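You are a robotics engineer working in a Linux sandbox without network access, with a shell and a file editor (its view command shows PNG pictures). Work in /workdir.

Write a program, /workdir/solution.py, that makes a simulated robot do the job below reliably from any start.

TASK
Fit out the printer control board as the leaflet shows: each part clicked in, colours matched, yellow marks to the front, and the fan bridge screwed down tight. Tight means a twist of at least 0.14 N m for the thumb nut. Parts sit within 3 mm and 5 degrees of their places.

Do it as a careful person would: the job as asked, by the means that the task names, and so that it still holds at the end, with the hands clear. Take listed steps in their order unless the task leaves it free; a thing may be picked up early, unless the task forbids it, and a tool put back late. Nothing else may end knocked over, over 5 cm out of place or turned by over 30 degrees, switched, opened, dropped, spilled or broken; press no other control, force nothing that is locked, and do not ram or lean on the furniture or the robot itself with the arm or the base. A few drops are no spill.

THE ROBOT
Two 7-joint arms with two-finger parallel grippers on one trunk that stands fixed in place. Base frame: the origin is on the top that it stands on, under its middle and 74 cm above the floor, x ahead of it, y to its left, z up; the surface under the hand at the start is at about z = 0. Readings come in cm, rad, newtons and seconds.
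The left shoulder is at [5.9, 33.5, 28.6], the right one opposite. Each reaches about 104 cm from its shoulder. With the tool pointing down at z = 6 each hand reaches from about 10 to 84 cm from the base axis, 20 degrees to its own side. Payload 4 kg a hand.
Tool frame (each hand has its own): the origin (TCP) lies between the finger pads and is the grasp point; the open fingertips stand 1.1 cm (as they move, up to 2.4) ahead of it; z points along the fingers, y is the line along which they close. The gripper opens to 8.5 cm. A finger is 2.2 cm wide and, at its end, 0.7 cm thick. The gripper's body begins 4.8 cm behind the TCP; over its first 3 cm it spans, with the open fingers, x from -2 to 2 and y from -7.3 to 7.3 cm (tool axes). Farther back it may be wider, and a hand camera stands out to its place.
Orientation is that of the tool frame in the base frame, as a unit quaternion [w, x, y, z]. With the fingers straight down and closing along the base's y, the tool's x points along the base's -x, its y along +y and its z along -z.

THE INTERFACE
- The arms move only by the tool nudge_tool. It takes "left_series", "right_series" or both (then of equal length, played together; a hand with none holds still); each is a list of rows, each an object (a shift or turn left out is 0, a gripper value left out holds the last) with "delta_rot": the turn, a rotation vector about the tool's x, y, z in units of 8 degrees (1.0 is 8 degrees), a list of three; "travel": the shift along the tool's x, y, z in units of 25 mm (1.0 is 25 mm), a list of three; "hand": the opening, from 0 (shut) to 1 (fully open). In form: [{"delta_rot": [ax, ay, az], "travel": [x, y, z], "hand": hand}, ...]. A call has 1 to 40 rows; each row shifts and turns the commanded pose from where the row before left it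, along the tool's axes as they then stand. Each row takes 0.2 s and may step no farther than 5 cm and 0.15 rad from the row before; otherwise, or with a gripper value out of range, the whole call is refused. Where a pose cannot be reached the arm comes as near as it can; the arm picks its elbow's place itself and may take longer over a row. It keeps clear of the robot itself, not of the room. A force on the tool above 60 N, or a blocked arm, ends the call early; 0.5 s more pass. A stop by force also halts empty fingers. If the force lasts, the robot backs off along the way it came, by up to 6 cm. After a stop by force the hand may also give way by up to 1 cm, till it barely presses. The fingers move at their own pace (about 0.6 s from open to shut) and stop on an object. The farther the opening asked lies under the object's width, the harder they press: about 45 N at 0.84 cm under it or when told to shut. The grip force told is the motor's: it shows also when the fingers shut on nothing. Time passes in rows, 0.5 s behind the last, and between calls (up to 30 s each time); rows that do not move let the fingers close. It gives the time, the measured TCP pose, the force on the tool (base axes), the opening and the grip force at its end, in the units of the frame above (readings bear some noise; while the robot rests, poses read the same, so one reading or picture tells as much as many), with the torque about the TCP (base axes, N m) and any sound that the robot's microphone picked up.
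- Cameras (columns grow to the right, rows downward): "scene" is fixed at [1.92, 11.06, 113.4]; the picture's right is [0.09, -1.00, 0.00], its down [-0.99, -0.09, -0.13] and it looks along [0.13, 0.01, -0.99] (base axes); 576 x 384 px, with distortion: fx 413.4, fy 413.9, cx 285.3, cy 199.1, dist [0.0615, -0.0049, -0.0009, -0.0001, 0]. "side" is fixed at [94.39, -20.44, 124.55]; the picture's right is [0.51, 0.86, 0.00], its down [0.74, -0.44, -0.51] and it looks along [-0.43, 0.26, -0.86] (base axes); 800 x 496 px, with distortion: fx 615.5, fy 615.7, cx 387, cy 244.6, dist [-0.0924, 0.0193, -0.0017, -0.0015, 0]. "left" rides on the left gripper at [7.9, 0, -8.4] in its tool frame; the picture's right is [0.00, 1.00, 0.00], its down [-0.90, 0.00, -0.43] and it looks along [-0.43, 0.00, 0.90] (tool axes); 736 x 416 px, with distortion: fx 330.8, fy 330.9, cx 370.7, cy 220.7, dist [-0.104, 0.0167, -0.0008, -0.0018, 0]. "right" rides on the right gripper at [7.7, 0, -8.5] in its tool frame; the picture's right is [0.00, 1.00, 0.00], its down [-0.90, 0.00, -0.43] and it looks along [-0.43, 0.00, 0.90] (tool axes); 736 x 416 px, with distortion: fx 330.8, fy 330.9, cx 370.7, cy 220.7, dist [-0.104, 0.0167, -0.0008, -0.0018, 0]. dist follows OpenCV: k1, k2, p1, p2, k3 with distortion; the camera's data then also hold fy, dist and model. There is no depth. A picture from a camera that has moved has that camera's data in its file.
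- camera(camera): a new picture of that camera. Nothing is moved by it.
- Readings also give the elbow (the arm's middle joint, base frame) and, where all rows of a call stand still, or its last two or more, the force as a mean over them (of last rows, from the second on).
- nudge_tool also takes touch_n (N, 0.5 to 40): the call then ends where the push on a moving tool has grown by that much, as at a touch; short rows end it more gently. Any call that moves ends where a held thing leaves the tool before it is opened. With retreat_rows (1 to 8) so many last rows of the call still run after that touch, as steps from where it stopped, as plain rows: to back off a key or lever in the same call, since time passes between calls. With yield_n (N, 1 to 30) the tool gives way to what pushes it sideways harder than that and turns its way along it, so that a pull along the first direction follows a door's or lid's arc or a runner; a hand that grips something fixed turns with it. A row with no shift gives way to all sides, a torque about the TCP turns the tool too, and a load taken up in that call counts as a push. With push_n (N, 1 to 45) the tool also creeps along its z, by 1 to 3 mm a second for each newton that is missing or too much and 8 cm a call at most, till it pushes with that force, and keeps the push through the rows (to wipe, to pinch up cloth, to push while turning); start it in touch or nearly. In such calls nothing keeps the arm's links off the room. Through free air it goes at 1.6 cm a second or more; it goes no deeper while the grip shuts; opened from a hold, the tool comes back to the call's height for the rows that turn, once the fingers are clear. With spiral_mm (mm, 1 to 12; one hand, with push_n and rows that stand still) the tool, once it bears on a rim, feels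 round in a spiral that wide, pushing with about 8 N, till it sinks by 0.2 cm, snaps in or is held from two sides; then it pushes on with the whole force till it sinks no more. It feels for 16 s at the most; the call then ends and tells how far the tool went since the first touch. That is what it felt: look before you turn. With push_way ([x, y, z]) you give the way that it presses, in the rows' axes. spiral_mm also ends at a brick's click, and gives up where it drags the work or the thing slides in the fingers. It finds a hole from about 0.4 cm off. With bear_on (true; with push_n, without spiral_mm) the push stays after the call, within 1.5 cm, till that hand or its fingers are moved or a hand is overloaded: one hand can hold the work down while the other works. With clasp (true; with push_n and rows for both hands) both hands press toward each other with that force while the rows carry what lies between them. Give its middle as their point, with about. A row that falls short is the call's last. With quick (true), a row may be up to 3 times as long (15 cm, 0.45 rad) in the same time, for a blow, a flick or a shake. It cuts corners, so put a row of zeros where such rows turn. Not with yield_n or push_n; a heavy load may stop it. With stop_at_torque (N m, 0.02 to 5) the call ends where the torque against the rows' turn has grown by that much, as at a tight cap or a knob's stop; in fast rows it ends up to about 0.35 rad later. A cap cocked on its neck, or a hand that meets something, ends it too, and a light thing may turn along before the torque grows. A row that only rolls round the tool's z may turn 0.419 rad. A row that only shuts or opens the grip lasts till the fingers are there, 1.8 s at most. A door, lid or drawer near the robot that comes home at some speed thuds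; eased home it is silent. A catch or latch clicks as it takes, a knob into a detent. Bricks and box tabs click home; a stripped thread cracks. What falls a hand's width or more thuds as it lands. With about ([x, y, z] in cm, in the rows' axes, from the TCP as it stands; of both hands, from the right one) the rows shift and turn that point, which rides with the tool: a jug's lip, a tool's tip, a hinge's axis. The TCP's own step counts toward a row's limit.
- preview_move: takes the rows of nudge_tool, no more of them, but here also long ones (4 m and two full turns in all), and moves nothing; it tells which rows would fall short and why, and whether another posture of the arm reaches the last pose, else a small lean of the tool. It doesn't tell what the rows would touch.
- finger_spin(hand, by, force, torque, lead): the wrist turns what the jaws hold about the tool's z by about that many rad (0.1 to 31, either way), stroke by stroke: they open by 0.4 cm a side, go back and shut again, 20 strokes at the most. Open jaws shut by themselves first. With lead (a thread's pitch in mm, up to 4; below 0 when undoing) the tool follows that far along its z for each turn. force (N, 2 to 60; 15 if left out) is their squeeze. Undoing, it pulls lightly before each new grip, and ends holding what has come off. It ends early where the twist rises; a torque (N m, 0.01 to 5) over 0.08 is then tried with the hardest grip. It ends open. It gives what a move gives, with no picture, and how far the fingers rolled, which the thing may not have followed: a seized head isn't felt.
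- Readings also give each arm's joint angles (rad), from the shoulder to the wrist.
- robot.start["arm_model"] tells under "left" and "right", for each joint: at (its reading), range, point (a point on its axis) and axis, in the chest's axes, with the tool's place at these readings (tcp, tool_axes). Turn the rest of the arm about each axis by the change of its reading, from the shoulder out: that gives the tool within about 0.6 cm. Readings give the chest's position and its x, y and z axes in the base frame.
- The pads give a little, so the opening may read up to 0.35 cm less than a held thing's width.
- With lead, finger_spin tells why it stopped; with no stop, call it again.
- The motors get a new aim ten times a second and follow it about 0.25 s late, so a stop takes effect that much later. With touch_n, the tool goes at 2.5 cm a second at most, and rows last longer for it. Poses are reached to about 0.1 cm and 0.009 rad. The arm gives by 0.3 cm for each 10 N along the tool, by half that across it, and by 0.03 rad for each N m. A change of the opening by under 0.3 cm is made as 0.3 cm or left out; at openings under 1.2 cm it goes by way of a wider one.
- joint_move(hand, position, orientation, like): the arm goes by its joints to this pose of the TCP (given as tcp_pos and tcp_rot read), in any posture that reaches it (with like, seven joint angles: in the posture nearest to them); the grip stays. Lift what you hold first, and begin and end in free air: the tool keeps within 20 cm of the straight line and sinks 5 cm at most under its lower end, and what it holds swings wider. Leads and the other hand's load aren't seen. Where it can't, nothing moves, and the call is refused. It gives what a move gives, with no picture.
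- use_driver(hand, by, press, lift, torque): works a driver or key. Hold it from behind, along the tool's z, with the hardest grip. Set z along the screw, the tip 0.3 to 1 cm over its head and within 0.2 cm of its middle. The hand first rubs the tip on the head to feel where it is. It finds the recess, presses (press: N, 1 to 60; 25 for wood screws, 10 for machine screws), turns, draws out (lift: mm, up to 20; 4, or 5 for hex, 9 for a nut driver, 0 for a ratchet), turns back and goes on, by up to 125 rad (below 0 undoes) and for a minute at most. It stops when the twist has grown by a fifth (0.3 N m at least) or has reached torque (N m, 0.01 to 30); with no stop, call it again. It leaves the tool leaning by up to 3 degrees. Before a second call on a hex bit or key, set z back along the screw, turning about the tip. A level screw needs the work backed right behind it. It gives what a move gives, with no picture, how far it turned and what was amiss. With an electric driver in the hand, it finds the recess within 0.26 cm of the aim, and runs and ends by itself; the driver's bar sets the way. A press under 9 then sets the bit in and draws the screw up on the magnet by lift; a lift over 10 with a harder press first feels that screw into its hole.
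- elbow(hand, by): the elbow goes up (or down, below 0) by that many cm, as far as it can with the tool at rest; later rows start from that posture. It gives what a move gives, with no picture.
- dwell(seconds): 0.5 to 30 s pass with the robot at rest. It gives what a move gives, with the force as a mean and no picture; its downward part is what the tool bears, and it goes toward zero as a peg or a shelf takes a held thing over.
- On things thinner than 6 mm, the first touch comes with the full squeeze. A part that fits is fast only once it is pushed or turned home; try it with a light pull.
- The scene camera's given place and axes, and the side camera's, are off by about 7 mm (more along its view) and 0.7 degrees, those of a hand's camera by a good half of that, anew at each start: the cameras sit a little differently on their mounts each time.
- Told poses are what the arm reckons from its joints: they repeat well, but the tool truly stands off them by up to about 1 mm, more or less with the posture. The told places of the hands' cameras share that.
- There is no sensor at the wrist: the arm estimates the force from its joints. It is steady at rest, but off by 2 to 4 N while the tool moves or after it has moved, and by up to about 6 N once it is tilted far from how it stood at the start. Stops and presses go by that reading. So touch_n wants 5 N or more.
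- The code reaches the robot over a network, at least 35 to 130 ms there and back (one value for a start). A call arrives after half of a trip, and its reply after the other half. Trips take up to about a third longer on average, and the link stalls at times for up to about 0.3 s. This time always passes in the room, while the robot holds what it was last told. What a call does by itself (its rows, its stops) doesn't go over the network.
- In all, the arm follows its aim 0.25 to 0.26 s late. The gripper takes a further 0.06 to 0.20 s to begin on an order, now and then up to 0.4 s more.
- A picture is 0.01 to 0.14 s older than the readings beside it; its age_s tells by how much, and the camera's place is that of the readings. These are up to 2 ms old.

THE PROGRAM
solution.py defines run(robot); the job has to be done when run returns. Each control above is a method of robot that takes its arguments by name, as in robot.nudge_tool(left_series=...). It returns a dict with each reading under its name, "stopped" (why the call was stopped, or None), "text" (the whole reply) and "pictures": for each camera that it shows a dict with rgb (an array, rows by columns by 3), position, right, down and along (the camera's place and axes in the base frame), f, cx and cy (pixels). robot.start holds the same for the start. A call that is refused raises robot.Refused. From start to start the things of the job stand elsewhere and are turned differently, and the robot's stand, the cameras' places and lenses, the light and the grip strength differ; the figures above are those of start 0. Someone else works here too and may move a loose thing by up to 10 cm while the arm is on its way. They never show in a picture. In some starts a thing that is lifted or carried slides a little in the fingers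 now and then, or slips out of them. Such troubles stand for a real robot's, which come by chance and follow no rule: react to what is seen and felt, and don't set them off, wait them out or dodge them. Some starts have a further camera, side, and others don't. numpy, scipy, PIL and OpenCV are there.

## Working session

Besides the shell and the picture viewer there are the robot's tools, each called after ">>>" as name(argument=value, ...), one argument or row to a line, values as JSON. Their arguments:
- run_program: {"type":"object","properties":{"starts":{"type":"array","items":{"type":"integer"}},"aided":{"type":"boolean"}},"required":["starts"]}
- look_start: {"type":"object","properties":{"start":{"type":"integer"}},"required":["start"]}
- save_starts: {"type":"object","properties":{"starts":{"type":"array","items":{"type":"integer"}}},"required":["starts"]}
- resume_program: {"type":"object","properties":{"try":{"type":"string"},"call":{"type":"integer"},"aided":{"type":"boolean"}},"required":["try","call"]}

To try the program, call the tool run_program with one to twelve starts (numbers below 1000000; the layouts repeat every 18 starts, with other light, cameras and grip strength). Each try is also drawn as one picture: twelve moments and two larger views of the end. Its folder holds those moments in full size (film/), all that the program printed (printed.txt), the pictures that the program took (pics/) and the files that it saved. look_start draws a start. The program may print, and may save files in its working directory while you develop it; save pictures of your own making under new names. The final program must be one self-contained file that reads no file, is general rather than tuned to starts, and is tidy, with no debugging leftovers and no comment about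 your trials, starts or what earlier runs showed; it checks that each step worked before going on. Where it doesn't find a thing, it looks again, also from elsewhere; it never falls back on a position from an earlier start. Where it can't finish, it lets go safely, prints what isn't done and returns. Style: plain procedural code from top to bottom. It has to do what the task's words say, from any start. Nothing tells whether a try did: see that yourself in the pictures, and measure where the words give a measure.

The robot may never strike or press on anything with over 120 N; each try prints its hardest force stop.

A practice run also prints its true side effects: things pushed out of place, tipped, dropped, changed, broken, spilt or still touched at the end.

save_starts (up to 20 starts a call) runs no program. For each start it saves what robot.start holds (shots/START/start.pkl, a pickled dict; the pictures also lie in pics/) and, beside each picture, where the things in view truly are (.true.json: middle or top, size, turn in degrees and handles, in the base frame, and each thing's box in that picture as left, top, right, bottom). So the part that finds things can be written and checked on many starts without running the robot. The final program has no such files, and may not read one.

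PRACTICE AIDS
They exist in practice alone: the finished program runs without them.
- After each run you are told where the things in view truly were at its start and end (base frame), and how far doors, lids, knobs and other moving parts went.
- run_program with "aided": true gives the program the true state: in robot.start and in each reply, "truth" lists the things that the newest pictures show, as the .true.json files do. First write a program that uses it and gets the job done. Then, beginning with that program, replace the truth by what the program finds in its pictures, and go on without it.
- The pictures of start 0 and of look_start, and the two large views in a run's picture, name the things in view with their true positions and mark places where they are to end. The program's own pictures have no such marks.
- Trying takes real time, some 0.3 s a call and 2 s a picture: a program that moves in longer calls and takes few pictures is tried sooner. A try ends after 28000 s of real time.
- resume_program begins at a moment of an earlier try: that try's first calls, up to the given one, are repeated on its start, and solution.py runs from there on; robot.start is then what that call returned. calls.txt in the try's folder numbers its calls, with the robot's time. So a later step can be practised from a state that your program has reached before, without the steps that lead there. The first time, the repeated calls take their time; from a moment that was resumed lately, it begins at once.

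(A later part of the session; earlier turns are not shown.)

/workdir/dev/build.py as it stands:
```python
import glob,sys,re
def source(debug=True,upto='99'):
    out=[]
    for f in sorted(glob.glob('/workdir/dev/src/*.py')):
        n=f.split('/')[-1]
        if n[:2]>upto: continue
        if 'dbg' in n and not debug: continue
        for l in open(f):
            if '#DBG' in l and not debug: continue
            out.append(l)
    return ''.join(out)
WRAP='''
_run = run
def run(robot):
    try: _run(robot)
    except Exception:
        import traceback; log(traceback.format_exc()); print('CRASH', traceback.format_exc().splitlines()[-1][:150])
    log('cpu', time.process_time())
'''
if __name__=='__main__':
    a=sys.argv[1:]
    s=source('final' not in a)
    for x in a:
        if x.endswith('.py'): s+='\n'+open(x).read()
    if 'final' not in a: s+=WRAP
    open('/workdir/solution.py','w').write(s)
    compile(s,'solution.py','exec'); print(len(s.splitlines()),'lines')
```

```bash
cd /workdir/dev; python3 build.py final; sed -n 1,520p /workdir/solution.py
```

```text
2610 lines
"""Fit out the printer control board with two arms and their hand cameras.

Lengths are in cm, angles in rad, and poses are 4 x 4 matrices in the base frame unless their
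name says otherwise. A part's own z points up and its yellow mark to -y once it is fitted.
"""
import itertools
from types import SimpleNamespace as Record

import cv2
import numpy as np
from scipy.spatial import ConvexHull
from scipy.spatial.transform import Rotation


# ---------------------------------------------------------------- geometry

X, Y, Z = np.eye(3)
DEG = np.pi / 180
DOWN = np.diag([-1.0, 1.0, -1.0])


def unit(v):
    return v / np.maximum(np.linalg.norm(v, axis=-1, keepdims=True), 1e-12)


def turn(vector):
    """Rotation matrices for one rotation vector or many."""
    vector = np.array(vector, float)
    return Rotation.from_rotvec(vector.reshape(-1, 3)).as_matrix().reshape(vector.shape + (3,))


def turn_vector(rot):
    return Rotation.from_matrix(rot.reshape(-1, 3, 3)).as_rotvec().reshape(rot.shape[:-1])


def angle_between(a, b):
    return np.arccos(np.clip(((a * b).sum((-1, -2)) - 1) / 2, -1, 1))


def pose(rot=np.eye(3), at=(0, 0, 0)):
    rot, at = np.asarray(rot), np.asarray(at)
    result = np.zeros(np.broadcast_shapes(rot.shape[:-2], at.shape[:-1]) + (4, 4))
    result[..., :3, :3], result[..., :3, 3], result[..., 3, 3] = rot, at, 1
    return result


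def shift(x=0.0, y=0.0, z=0.0):
    return pose(at=(x, y, z))


def twist(six):
    return pose(turn(six[..., 3:6]), six[..., :3])


def inverse(frame):
    rot = np.swapaxes(frame[..., :3, :3], -1, -2)
    return pose(rot, -(rot @ frame[..., :3, 3:])[..., 0])


def carry(frame, points):
    """Points given in a frame, in the axes that the frame stands in."""
    if frame.ndim == 2:
        return points @ frame[:3, :3].T + frame[:3, 3]
    return points @ np.swapaxes(frame[..., :3, :3], -1, -2) + frame[..., None, :3, 3]


def sphere_points(count):
    k = np.arange(count) + 0.5
    z = 1 - 2 * k / count
    return np.stack([np.sqrt(1 - z * z) * np.cos(2.39996 * k), np.sqrt(1 - z * z) * np.sin(2.39996 * k), z], 1)


def box(paint, x, y, low, high, width, depth):
    return paint, (x, y, (low + high) / 2), (width / 2, depth / 2, (high - low) / 2), False


def rod(paint, x, y, low, high, diameter):
    return paint, (x, y, (low + high) / 2), (diameter / 2, diameter / 2, (high - low) / 2), True


def shape(solids):
    """A rigid thing made of upright boxes and rods, each in one paint."""
    paint, middle, half, is_round = zip(*solids)
    return Record(paint=np.array([PAINT_NAMES.index(p) for p in paint]), middle=np.array(middle, float),
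                  half=np.array(half, float), round=np.array(is_round), cache={})


def is_ring(thing):
    return thing.round.all()


def is_reversible(thing):
    """Whether a thing is the same upside down."""
    return is_ring(thing) and np.ptp(thing.middle[:, 2]) < 0.01


def bounds(thing):
    return (thing.middle - thing.half).min(0), (thing.middle + thing.half).max(0)


def cast(thing, origin, rays):
    """How far each ray goes till it meets the thing, and the solid that it meets (-1 for none)."""
    start = (origin[..., None, :] - thing.middle).astype(np.float32)
    way = np.where(np.abs(rays) < 1e-7, 1e-7, rays)[:, None, :].astype(np.float32)
    half = thing.half.astype(np.float32)
    centre = [-start[..., k] / way[..., k] for k in range(3)]
    spread = [half[:, k] / np.abs(way[..., k]) for k in range(3)]
    near = np.maximum(centre[0] - spread[0], centre[1] - spread[1])
    far = np.minimum(centre[0] + spread[0], centre[1] + spread[1])
    if thing.round.any():
        ox, oy, dx, dy = start[..., thing.round, 0], start[..., thing.round, 1], way[..., 0], way[..., 1]
        flat = dx * dx + dy * dy
        chord = (flat * half[thing.round, 0] ** 2 - (ox * dy - oy * dx) ** 2) / flat ** 2
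        chord = np.sign(chord) * np.sqrt(np.abs(chord))
        near[:, thing.round] = -(ox * dx + oy * dy) / flat - chord
        far[:, thing.round] = -(ox * dx + oy * dy) / flat + chord
    near, far = np.maximum(near, centre[2] - spread[2]), np.minimum(far, centre[2] + spread[2])
    near = np.where((near <= far) & (far > 0), near, np.inf)
    reach = near.min(1)
    return reach, np.where(np.isfinite(reach), near.argmin(1), -1)


def distance_to(thing, points):
    """Signed distance from points in the thing's frame to its surface."""
    offset = np.abs(points[:, None, :].astype(np.float32) - thing.middle.astype(np.float32))
    x, y, z = (offset[..., k] - thing.half[:, k].astype(np.float32) for k in range(3))
    if thing.round.any():
        x[:, thing.round] = np.hypot(offset[:, thing.round, 0], offset[:, thing.round, 1]) - thing.half[thing.round, 0]
        y[:, thing.round] = -9
    outside = np.sqrt(np.maximum(x, 0) ** 2 + np.maximum(y, 0) ** 2 + np.maximum(z, 0) ** 2)
    return (outside + np.minimum(np.maximum(np.maximum(x, y), z), 0)).min(1)


def cell_middles(half, step):
    count = max(1, int(round(2 * half / step)))
    return (np.arange(count) + 0.5) / count * 2 - 1


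# ---------------------------------------------------------------- what things look like

# Each paint in four tones from shade to glare: red, green, blue and its two spreads in hue (per cent).
PAINTS = {
    "wood": ((98, 74, 45, 3, 6), (130, 101, 65, 3, 5), (174, 140, 95, 3, 3), (197, 168, 120, 3, 3)),
    "black": ((2, 1, 1, 16, 6), (12, 10, 8, 16, 16), (31, 27, 25, 10, 15), (72, 66, 61, 9, 21)),
    "white": ((94, 89, 80, 5, 5), (140, 137, 128, 5, 5), (208, 211, 207, 5, 5), (230, 238, 239, 5, 5)),
    "metal": ((75, 72, 68, 7, 10), (113, 113, 112, 5, 5), (186, 186, 184, 5, 5), (247, 262, 277, 5, 5)),
    "grey": ((49, 47, 44, 5, 5), (62, 62, 60, 5, 5), (83, 84, 85, 5, 5), (119, 119, 119, 5, 5)),
    "board": ((4, 41, 11, 15, 7), (10, 58, 22, 17, 7), (32, 77, 41, 14, 7), (164, 188, 174, 6, 5)),
    "yellow": ((76, 49, 8, 8, 31), (117, 86, 24, 5, 26), (222, 198, 70, 5, 11), (248, 224, 92, 5, 6)),
    "brass": ((73, 40, 3, 9, 28), (104, 71, 15, 9, 22), (177, 135, 43, 5, 10), (261, 242, 112, 5, 11)),
    "red": ((41, 3, 2, 21, 11), (83, 16, 12, 34, 16), (145, 41, 39, 19, 7), (202, 104, 101, 15, 7)),
    "blue": ((5, 8, 30, 18, 19), (18, 28, 63, 31, 27), (45, 68, 131, 15, 12), (92, 111, 172, 6, 7)),
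    "purple": ((14, 4, 16, 13, 20), (37, 17, 47, 11, 29), (77, 49, 110, 8, 17), (117, 93, 140, 5, 9)),
    "green": ((9, 32, 4, 36, 18), (21, 63, 22, 33, 9), (49, 119, 56, 11, 6), (71, 142, 78, 7, 5)),
    "orange": ((80, 23, 3, 9, 15), (116, 43, 9, 6, 13), (169, 80, 33, 5, 15), (215, 124, 67, 5, 6)),
    "teal": ((27, 82, 81, 23, 5), (34, 99, 99, 18, 5), (50, 120, 118, 10, 5), (68, 138, 136, 7, 5)),
    "navy": ((11, 11, 17, 9, 14), (19, 20, 28, 5, 15), (38, 37, 45, 6, 12), (79, 78, 85, 5, 20)),
    "pale": ((72, 49, 21, 3, 6), (111, 87, 54, 3, 6), (185, 159, 111, 3, 3), (211, 189, 139, 3, 3)),
    "paper": ((71, 68, 56, 8, 6), (112, 105, 92, 6, 5), (175, 164, 148, 5, 5), (194, 189, 178, 5, 5)),
    "hole": ((6, 0, 0, 19, 5), (17, 3, 1, 33, 11), (41, 9, 1, 37, 25), (63, 55, 51, 17, 20)),
    "pins": ((29, 13, 2, 15, 17), (56, 36, 13, 6, 25), (118, 88, 42, 5, 18), (218, 190, 107, 5, 9)),
}
PAINT_NAMES = list(PAINTS) + ["vague", "open", "label"]
WOOD, BLACK, YELLOW, PALE, PINS, VAGUE, OPEN = map(
    PAINT_NAMES.index, ("wood", "black", "yellow", "pale", "pins", "vague", "open"))
PAINT_COLOURS = np.array([tones[2][:3] for tones in PAINTS.values()] + [(128, 128, 128)] * 3) / 255
LEVELS = 56


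def hue_and_light(colours):
    red, green, blue = np.moveaxis(np.log(colours + 0.06), -1, 0)
    return np.stack([red - green, blue - green, (red + green + blue) / 3], -1).astype(np.float32)


def paint_table():
    """The likelihood of every colour under each paint. Anything may be vague; a label may be as bright as a part."""
    levels = 1.5 * ((np.arange(LEVELS) + 0.5) / LEVELS) ** 2
    colours = hue_and_light(np.stack(np.meshgrid(levels, levels, levels, indexing="ij"), -1)).T.copy()
    table = []
    for tones in np.array(list(PAINTS.values())):
        stops = np.c_[hue_and_light(tones[:, :3] / 255), tones[:, 3:] / 100]
        stops = np.c_[stops, np.full(4, 0.06 + 0.05 * np.ptp(stops[:, 2]))].astype(np.float32)
        total = 0
        for tone in np.concatenate([np.linspace(a, b, 4) for a, b in zip(stops, stops[1:])]):
            near = 1 / (1 + sum(((colours[k] - tone[k]) / tone[3 + k]) ** 2 for k in range(3)) / 5)
            total = total + (near * near) ** 2 / tone[3:].prod() / 12
        table.append(total.T)
    vague = np.mean(table, 0) + 1
    label = np.max([vague] + [table[PAINT_NAMES.index(name)] for name in ("red", "blue", "purple", "green")], 0)
    return np.stack(table + [vague, vague, label], -1).astype(np.float32)


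PAINT_TABLE = paint_table()


def paint_odds(colours):
    index = (np.sqrt(np.clip(colours / 1.5, 0, 0.999)) * LEVELS).astype(int)
    return PAINT_TABLE[index[..., 0], index[..., 1], index[..., 2]]


def finger_tip(gap):
    """How far the fingertips stand ahead of the TCP."""
    return np.sqrt(5.75 ** 2 - (gap / 2 - 0.55) ** 2) - 3.32


def finger_shape(gap):
    tip, face = finger_tip(gap), gap / 2
    solids = [box("vague", 0, 0, -9, -4.8, 5, 9)]
    for side in (-1, 1):
        solids += [box("black", 0, side * (face + 0.06), tip - 3.75, tip, 2.2, 0.12),
                   box("grey", 0, side * (face + 0.41), tip - 3.75, tip, 2.2, 0.58),
                   box("vague", 0, side * (face + 1.0), tip - 4, tip - 0.6, 1.5, 0.6),
                   box("vague", 0, side * (face + 1.7), tip - 8, tip - 3.6, 3.6, 4.2)]
    return shape(solids)


BOARD_HEIGHT = 1.6
SOCKET_TOP = 0.82
STUD_TOP = 4.75
DRIVER_PLACES = {"purple": -5.7, "red": -1.9, "blue": 1.9, "white": 5.7}


def board_shape():
    solids = [box("board", 0, 0, -0.16, 0, 21, 13), box("vague", 0, 0, -0.95, -0.16, 20, 12),
              box("grey", 0, 0, -BOARD_HEIGHT, -0.95, 23, 14.6), box("vague", 0, 0, -BOARD_HEIGHT, -0.952, 27.4, 2.4),
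              box("yellow", -1.4, -5.95, 0, 0.004, 4.6, 0.8),
              box("label", 3.4, -4.8, 0, 1.0, 2.3, 1.06), box("vague", 7.8, -4.8, 0, 1.002, 1.52, 0.8),
              box("orange", 7.8, -4.8, 0, 1.0, 1.78, 1.06)]
    for colour, x in DRIVER_PLACES.items():
        solids += [box("black", x + side * 0.64, 3.8, 0, SOCKET_TOP, 0.48, 2.27) for side in (-1, 1)]
        solids += [box("white" if colour == "white" else "label", x, 1.9, 0, 0.004, 2.0, 1.1),
                   rod("black", x, 5.8, 0, 0.71, 0.55), rod("white", x, 5.8, 0.71, 0.72, 0.55)]
    for side in (-1, 1):
        solids += [box("black", -1.4 + side * 0.762, -2.2, 0, SOCKET_TOP, 0.49, 4.03),
                   box("black", 3.0 + side * 0.505, -0.8, 0, SOCKET_TOP, 0.56, 1.48),
                   box("black", -7.2, -2.6 + side * 1.8, 0, SOCKET_TOP, 2.0, 0.65),
                   box("label", -9.2, -2.6 + side * 1.8, 0, 0.004, 2.0, 1.1),
                   rod("vague", side * 9.2, 3.8, 0, STUD_TOP, 0.5), rod("vague", side * 12.7, 0, -0.95, -0.65, 0.95)]
    solids += [box("black", x, y, 0, 0.1, width, depth) for x, y, width, depth in (
        (-4.4, 0.2, 0.6, 0.5), (-4.4, -2.2, 0.8, 1.4), (6.2, 0.4, 1.0, 0.4), (7.8, -1.2, 1.2, 1.2))]
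    return shape(solids)


def holder_shape():
    solids = [box("white", 0, 0, 0, 0.58, 19, 10)] + [rod("white", x, 2.6, 0.58, 1.8, 0.5) for x in (-7.15, -2.38)]
    for x, width, depth, height in ((-7.15, 2.2, 0.82, 1.25), (-2.38, 2.2, 0.82, 1.25),
                                    (2.4, 2.58, 1.36, 1.46), (7.12, 2.0, 1.36, 1.46)):
        solids += [box("white", x, -2.6, 0.58, height, width, depth),
                   box("grey", x, -2.6, 0.58, height + 0.003, width - 0.42, depth - 0.42)]
    return shape(solids)


BOARD, HOLDER = board_shape(), holder_shape()
TABLE = shape([box("wood", 0, 0, -5, 0, 900, 900)])
REST = shape([box("pale", 0, 0, 0, 0.4, 13, 1.1)] + [box("pale", x, 0, 0, 1.38, 1, 5.2) for x in (-7, 7)])
LEAFLET = shape([box("paper", 0, 0.2, 0, 29, 42, 0.4)])
LEAFLET_FOOT = shape([box("paper", 0, 9.65, 0, 0.5, 42, 19.3)] +
                     [box("paper", 0, 10.5 + 0.3 * z, z, z + 4, 34, 15 - 0.6 * z) for z in (0, 4, 8, 12)])
LEAFLET_LEAN = pose(turn(-29.4 * DEG * X), (0, 0, 0.6))


def driver_shape(paint):
    solids = [box(paint, 0, 0, 0.25, 0.41, 1.52, 2.04), box(paint, 0, 0.25, 0.41, 1.7, 0.92, 1.2),
              box("yellow", 0, -0.84, 0.41, 0.43, 1.0, 0.3)]
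    for x in (-0.635, 0.635):
        solids += [box("black", x, 0, 0, 0.25, 0.25, 2.04), box("pins", x, 0, -0.6, 0, 0.07, 1.85)]
    if paint == "white":
        solids.append(box("vague", 0, 0, 0.245, 0.25, 1.02, 1.9))
    return shape(solids)


def relay_shape():
    return shape([box("black", 0, 0, 0, 1.6, 1.58, 1.99), box("yellow", 0, -0.78, 1.6, 1.62, 1.4, 0.3),
                  box("vague", 0, 0.15, 1.6, 1.61, 1.3, 1.0)] +
                 [box("metal", x, 0, -0.63, 0, 0.06, 1.0) for x in (-0.505, 0.505)])


def processor_shape():
    solids = [box("navy", 0, 0, 0.25, 0.41, 1.8, 4.4), box("yellow", 0, -2.0, 0.41, 0.43, 1.2, 0.3)]
    for y, top, width, depth in ((0.6, 0.68, 1.18, 1.53), (1.92, 0.68, 0.7, 0.65)):
        solids += [box("navy", 0, y, 0.41, top - 0.01, width, depth), box("metal", 0, y, top - 0.01, top, width, depth)]
    for x in (-0.762, 0.762):
        solids += [box("black", x, 0, 0, 0.25, 0.25, 3.81), box("pins", x, 0, -0.62, 0, 0.07, 3.63),
                   box("vague", x, 0, 0.41, 0.45, 0.16, 3.7)]
    return shape(solids)


def fuse_shape(paint):
    return shape([box(paint, 0, 0, 0, 1.12, 1.85, 0.38), box(paint, 0, 0, 1.12, 1.3, 1.91, 0.51)] +
                 [box("metal", x, 0, -0.64, 0, 0.5, 0.07) for x in (-0.46, 0.46)])


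def terminal_shape(paint, width):
    return shape([box(paint, 0, 0, 0, 1.39, width, 1.4), box(paint, 0, 0, -0.81, 0, width - 0.18, 0.6),
                  box("yellow", 0, -0.52, 1.39, 1.41, width - 0.2, 0.27),
                  box("vague", 0, 0.1, 1.39, 1.4, width - 0.25, 0.35)])


def spacer_shape():
    return shape([rod("orange", 0, 0, 0, 3.4, 1.3), rod("hole", 0, 0, -0.003, 3.403, 0.65)])


def nut_shape():
    return shape([rod("brass", 0, 0, 0.4, 1.3, 2.15), rod("brass", 0, 0, 0, 0.4, 1.16),
                  rod("hole", 0, 0, -0.003, 1.303, 0.63)])


def bridge_shape():
    solids = [box("teal", 0, 0, 0, 0.4, 20.6, 4.4)]
    for side in (-1, 1):
        solids += [box("black", side * 3.8, 0, 0.4, 1.4, 4, 4), rod("white", side * 3.8, 0, 1.4, 1.41, 1.3),
                   rod("hole", side * 9.2, 0, -0.003, 0.403, 0.74)]
    return shape(solids)


# ---------------------------------------------------------------- pictures

def make_view(picture, mount):
    """A picture with its camera's data. mount is the shared correction of that camera's place."""
    axes = np.stack([picture[k] for k in ("right", "down", "along")], 1)
    told = pose(Rotation.from_matrix(axes).as_matrix(), np.array(picture["position"], float))
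    return Record(image=np.ascontiguousarray(picture["rgb"]), told=told, mount=mount, hiders=[],
                  focal=np.array([picture["f"], picture.get("fy", picture["f"])], float),
                  centre=np.array([picture["cx"], picture["cy"]], float),
                  lens=np.array(picture.get("dist", np.zeros(5)), float))


def table_gain(image, usual, tolerance):
    """Factors that bring the wood in a picture to its true colour; the usual ones if it shows too little wood."""
    tint = np.log((image[::3, ::3].reshape(-1, 3) + 0.5) * usual / PAINT_COLOURS[WOOD])
    wood = tint[(np.abs(tint - tint[:, 1:2]).max(1) < tolerance) & (tint[:, 1] > -0.7)]
    if len(wood) < 0.06 * len(tint):
        return usual.astype(np.float32)
    return (usual / np.exp(np.median(wood - wood[:, 1:2], 0) + np.percentile(wood[:, 1], 60))).astype(np.float32)


def camera_pose(view):
    return view.told @ twist(view.mount)


def project(view, points, camera=None):
    """Pixels and depths of base-frame points."""
    camera = camera_pose(view) if camera is None else camera
    seen = (points - camera[:3, 3]) @ camera[:3, :3]
    depth = seen[..., 2]
    x, y = (np.clip(seen[..., k] / np.maximum(depth, 1e-3), -1.8, 1.8) for k in (0, 1))
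    k1, k2, p1, p2, k3 = view.lens
    r2 = x * x + y * y
    gain = 1 + r2 * (k1 + r2 * (k2 + r2 * k3))
    bent = np.stack([x * gain + 2 * p1 * x * y + p2 * (r2 + 2 * x * x),
                     y * gain + 2 * p2 * x * y + p1 * (r2 + 2 * y * y)], -1)
    return bent * view.focal + view.centre, depth


def in_picture(view, pixel, depth, margin):
    size = np.array(view.image.shape[1::-1]) - 1
    return (depth > 1) & (pixel >= margin).all(-1) & (pixel <= size - margin).all(-1)


def sample(image, pixel):
    return cv2.remap(image, pixel.astype(np.float32), None, cv2.INTER_LINEAR,
                     borderMode=cv2.BORDER_REPLICATE).astype(np.float32)


def edge_points(thing, eye, step):
    """Points on the outlines of the thing's solids as seen from an eye: solid, place in it, direction."""
    solids, places, directions = [], [], []
    for k, half in enumerate(thing.half):
        if thing.round[k]:
            angle = np.pi * cell_middles(np.pi * half[0], min(step, half[0]))
            ring = np.stack([np.cos(angle), np.sin(angle), 0 * angle], 1)
            lines = [(ring + side * Z, np.cross(Z, ring)) for side in (-1, 1)]
            across = unit(np.cross(Z, eye - thing.middle[k] + 1e-6 * X))
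            lines += [(side * across + cell_middles(half[2], step)[:, None] * Z, Z) for side in (-1, 1)]
        else:
            lines = [(cell_middles(half[i], step)[:, None] * a + s * b + t * c, a)
                     for i, (a, b, c) in enumerate(((X, Y, Z), (Y, Z, X), (Z, X, Y))) if half[i] > 0.1
                     for s in (-1, 1) for t in (-1, 1)]
        for place, direction in lines:
            solids.append(np.full(len(place), k))
            places.append(place)
            directions.append(np.broadcast_to(direction, place.shape))
    return np.concatenate(solids), np.concatenate(places), np.concatenate(directions)


def paint_along(thing, frame, eye, rays, hiders):
    """Range and paint that each ray meets first; hiders are (thing, pose) pairs, and OPEN is none."""
    reach, paint = np.full(len(rays), np.inf), np.full(len(rays), OPEN)
    own = np.zeros(len(rays), bool)
    for k, (other, other_frame) in enumerate([(thing, frame)] + list(hiders)):
        low, high = bounds(other)
        middle, radius = carry(other_frame, (low + high) / 2) - eye, np.linalg.norm(high - low) / 2
        near = np.flatnonzero(middle @ middle - np.maximum(rays @ middle, 0) ** 2 < radius ** 2)
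        if len(near):
            far, solid = cast(other, carry(inverse(other_frame), eye), rays[near] @ other_frame[:3, :3])
            hit = far < reach[near]
            reach[near[hit]], paint[near[hit]], own[near[hit]] = far[hit], other.paint[solid[hit]], k == 0
    return reach, paint, own


def match_edges(view, thing, frame, search, step, hiders):
    """Pair points on the thing's colour edges with the nearest fitting edge in the picture."""
    camera = camera_pose(view)
    eye = camera[:3, 3]
    solid, place, direction = edge_points(thing, carry(inverse(frame), eye), step)
    local = thing.middle[solid] + thing.half[solid] * place
    points = carry(frame, local)
    pixel, depth = project(view, points, camera)
    keep = in_picture(view, pixel, depth, search + 3)
    keep[keep] = paint_along(thing, frame, eye, unit(points[keep] - eye), hiders)[0] > \
        np.linalg.norm(points[keep] - eye, axis=1) - 0.04
    solid, place, local, points, pixel, depth = (a[keep] for a in (solid, place, local, points, pixel, depth))
    direction = direction[keep] @ frame[:3, :3].T
    sideways = unit(np.cross(points - eye, direction)) * depth[:, None] / view.focal[0]
    sides = [paint_along(thing, frame, eye, unit(points + by * sideways - eye), hiders)
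             for by in (-2.0, -0.7, 0.7, 2.0)]
    before, after = sides[1][1], sides[2][1]
    bend = np.minimum(sides[0][0], 999) + np.minimum(sides[3][0], 999) - 2 * np.linalg.norm(points - eye, axis=1)
    crease = sides[1][2] & sides[2][2] & (np.abs(bend) > 2 * depth / view.focal[0])
    keep = ((before != after) | crease) & (sides[0][1] == before) & (sides[3][1] == after)
    keep &= (sides[1][2] | (before == OPEN)) & (sides[2][2] | (after == OPEN)) | \
        (sides[1][2] & (sides[2][0] > sides[1][0])) | (sides[2][2] & (sides[1][0] > sides[2][0]))
    keep &= ((before < PINS) | (before == OPEN)) & ((after < PINS) | (after == OPEN))
    if not keep.any():
        return None
    solid, place, local, points, pixel, direction, sideways, before, after = (
        a[keep] for a in (solid, place, local, points, pixel, direction, sideways, before, after))
    along = unit(project(view, points + 0.01 * direction, camera)[0] - pixel)
    normal = np.stack([-along[:, 1], along[:, 0]], 1)
    normal *= np.sign(((project(view, points + sideways, camera)[0] - pixel) * normal).sum(1))[:, None]
    offsets = np.arange(-search - 2, search + 2.1, 0.5)
    line = pixel[:, None] + offsets[:, None] * normal[:, None]
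    profile = sum(sample(view.image, line + by * along[:, None]) for by in (-1, 0, 1)) * view.gain / 3
    first = np.where((before == OPEN)[:, None], profile[:, :3].mean(1), PAINT_COLOURS[before])
    second = np.where((after == OPEN)[:, None], profile[:, -3:].mean(1), PAINT_COLOURS[after])
    crease = before == after
    profile = profile ** 2 / (profile.max(1, keepdims=True) + profile.min(1, keepdims=True) + 0.01)
    rise = ((profile[:, 4:] - profile[:, :-4]) * unit(second - first * ~crease[:, None])[:, None]).sum(2)
    rise[crease] = np.abs(rise[crease])
    offsets = offsets[2:-2]
    peaks = (rise[:, 1:-1] >= rise[:, :-2]) & (rise[:, 1:-1] > rise[:, 2:])
    best = (np.where(peaks, rise[:, 1:-1], 0) * np.exp(-0.5 * (offsets[1:-1] / search) ** 2)).argmax(1) + 1
    row = np.arange(len(best))
    left, top, right = rise[row, best - 1], rise[row, best], rise[row, best + 1]
    found = offsets[best] + 0.25 * (left - right) / np.minimum(left - 2 * top + right, -1e-6)
    weight = np.where(peaks[row, best - 1], np.clip((top - 0.02) / 0.12, 0, 1), 0)
    return Record(view=view, solid=solid, place=place, local=local, normal=normal, weight=weight, crease=crease,
                  target=(pixel * normal).sum(1) + np.clip(found, -search - 1, search + 1))


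def edge_errors(match, frame, camera):
    return (project(match.view, carry(frame, match.local), camera)[0] * match.normal).sum(1) - match.target


def solve(errors, weight, start, spread, scale, mean=0.0):
    """Robust least squares for pixel errors, with a normal prior of the given spread on each unknown."""
    value = np.array(start, float)
    base = errors(value)
    slope = np.stack([(errors(value + 1e-4 * e) - base) / 1e-4 for e in np.eye(len(value))], 1)
    change = np.zeros(len(value))
    for soft in (3 * scale, 2 * scale, scale, scale, scale):
        trust = weight / (1 + ((base + slope @ change) / soft) ** 2) ** 2
        change = -np.linalg.solve(slope.T @ (trust[:, None] * slope) + np.diag(1 / np.square(spread)),
                                  slope.T @ (trust * base) + (value - mean) / np.square(spread))
    return value + change


def fit_edges(thing, frame, views, searches, step, spread=(0.5, 0.5, 0.5, 0.2, 0.2, 0.2), axes=None, known=()):
    """Refine a pose till the thing's edges lie on those in the views. Gives it with the last matches.

    The spread tells how far it may shift along and turn about the axes, its own if none are given."""
    hinge = pose(frame[:3, :3] if axes is None else axes, carry(frame, np.mean(bounds(thing), 0)))
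    rest, change, matches = inverse(hinge) @ frame, np.zeros(6), []
    for search in searches:
        matches = [m for m in (match_edges(v, thing, frame, search, step, v.hiders + list(known)) for v in views) if m]
        if not matches:
            break
        cameras = [camera_pose(m.view) for m in matches]
        change = solve(lambda six: np.concatenate([edge_errors(m, hinge @ twist(six) @ rest, c)
                                                   for m, c in zip(matches, cameras)]),
                       np.concatenate([m.weight for m in matches]), change, np.array(spread), 0.3 * search + 0.2)
        frame = hinge @ twist(change) @ rest
    return frame, matches


def edge_agreement(matches, frame, doubt=1):
    """The share of the expected edge points that have a clear edge within a pixel; doubt counts as so many more."""
    if not matches:
        return 0.0
    agree = np.concatenate([(m.weight * (np.abs(edge_errors(m, frame, camera_pose(m.view))) < 1))[~m.crease]
                            for m in matches])
    return float(agree.sum() / (len(agree) + doubt))


def directions_index(ways):
    """The cell of a 24 x 12 grid on the sphere that each direction falls into."""
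    around = (np.arctan2(ways[..., 1], ways[..., 0]) / (2 * np.pi) % 1 * 24).astype(int) % 24
    return around * 12 + (np.arccos(np.clip(ways[..., 2], -1, 1)) / np.pi * 11.999).astype(int)


def surface_of(thing):
    """Points over the thing's surface, their paints, and the area that each shows in each direction."""
    if "surface" in thing.cache:
        return thing.cache["surface"]
    low, high = bounds(thing)
    step = np.sqrt(((high - low) * np.roll(high - low, 1)).sum() / 200)
    points, normals, areas, paints = [], [], [], []
    for paint, middle, half, is_round in zip(thing.paint, thing.middle, thing.half, thing.round):
        for axis in (2,) if is_round else range(3):
            first, second = np.eye(3)[[axis - 1, axis - 2]] * half
            grid = np.array(list(itertools.product(cell_middles(first.max(), step), cell_middles(second.max(), step))))
            area = 4 * first.max() * second.max() / len(grid)
            grid = grid[np.linalg.norm(grid, axis=1) < (1 if is_round else 2)]
            for normal in np.eye(3)[axis] * [[-1], [1]]:
                points.append(middle + normal * half + grid @ np.array([first, second]))
                normals.append(np.tile(normal, (len(grid), 1)))
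                areas.append(np.full(len(grid), area))
        if is_round:
            grid = np.array(list(itertools.product(cell_middles(np.pi * half[0], step), cell_middles(half[2], step))))
            normals.append(np.c_[np.cos(np.pi * grid[:, 0]), np.sin(np.pi * grid[:, 0]), np.zeros(len(grid))])
```

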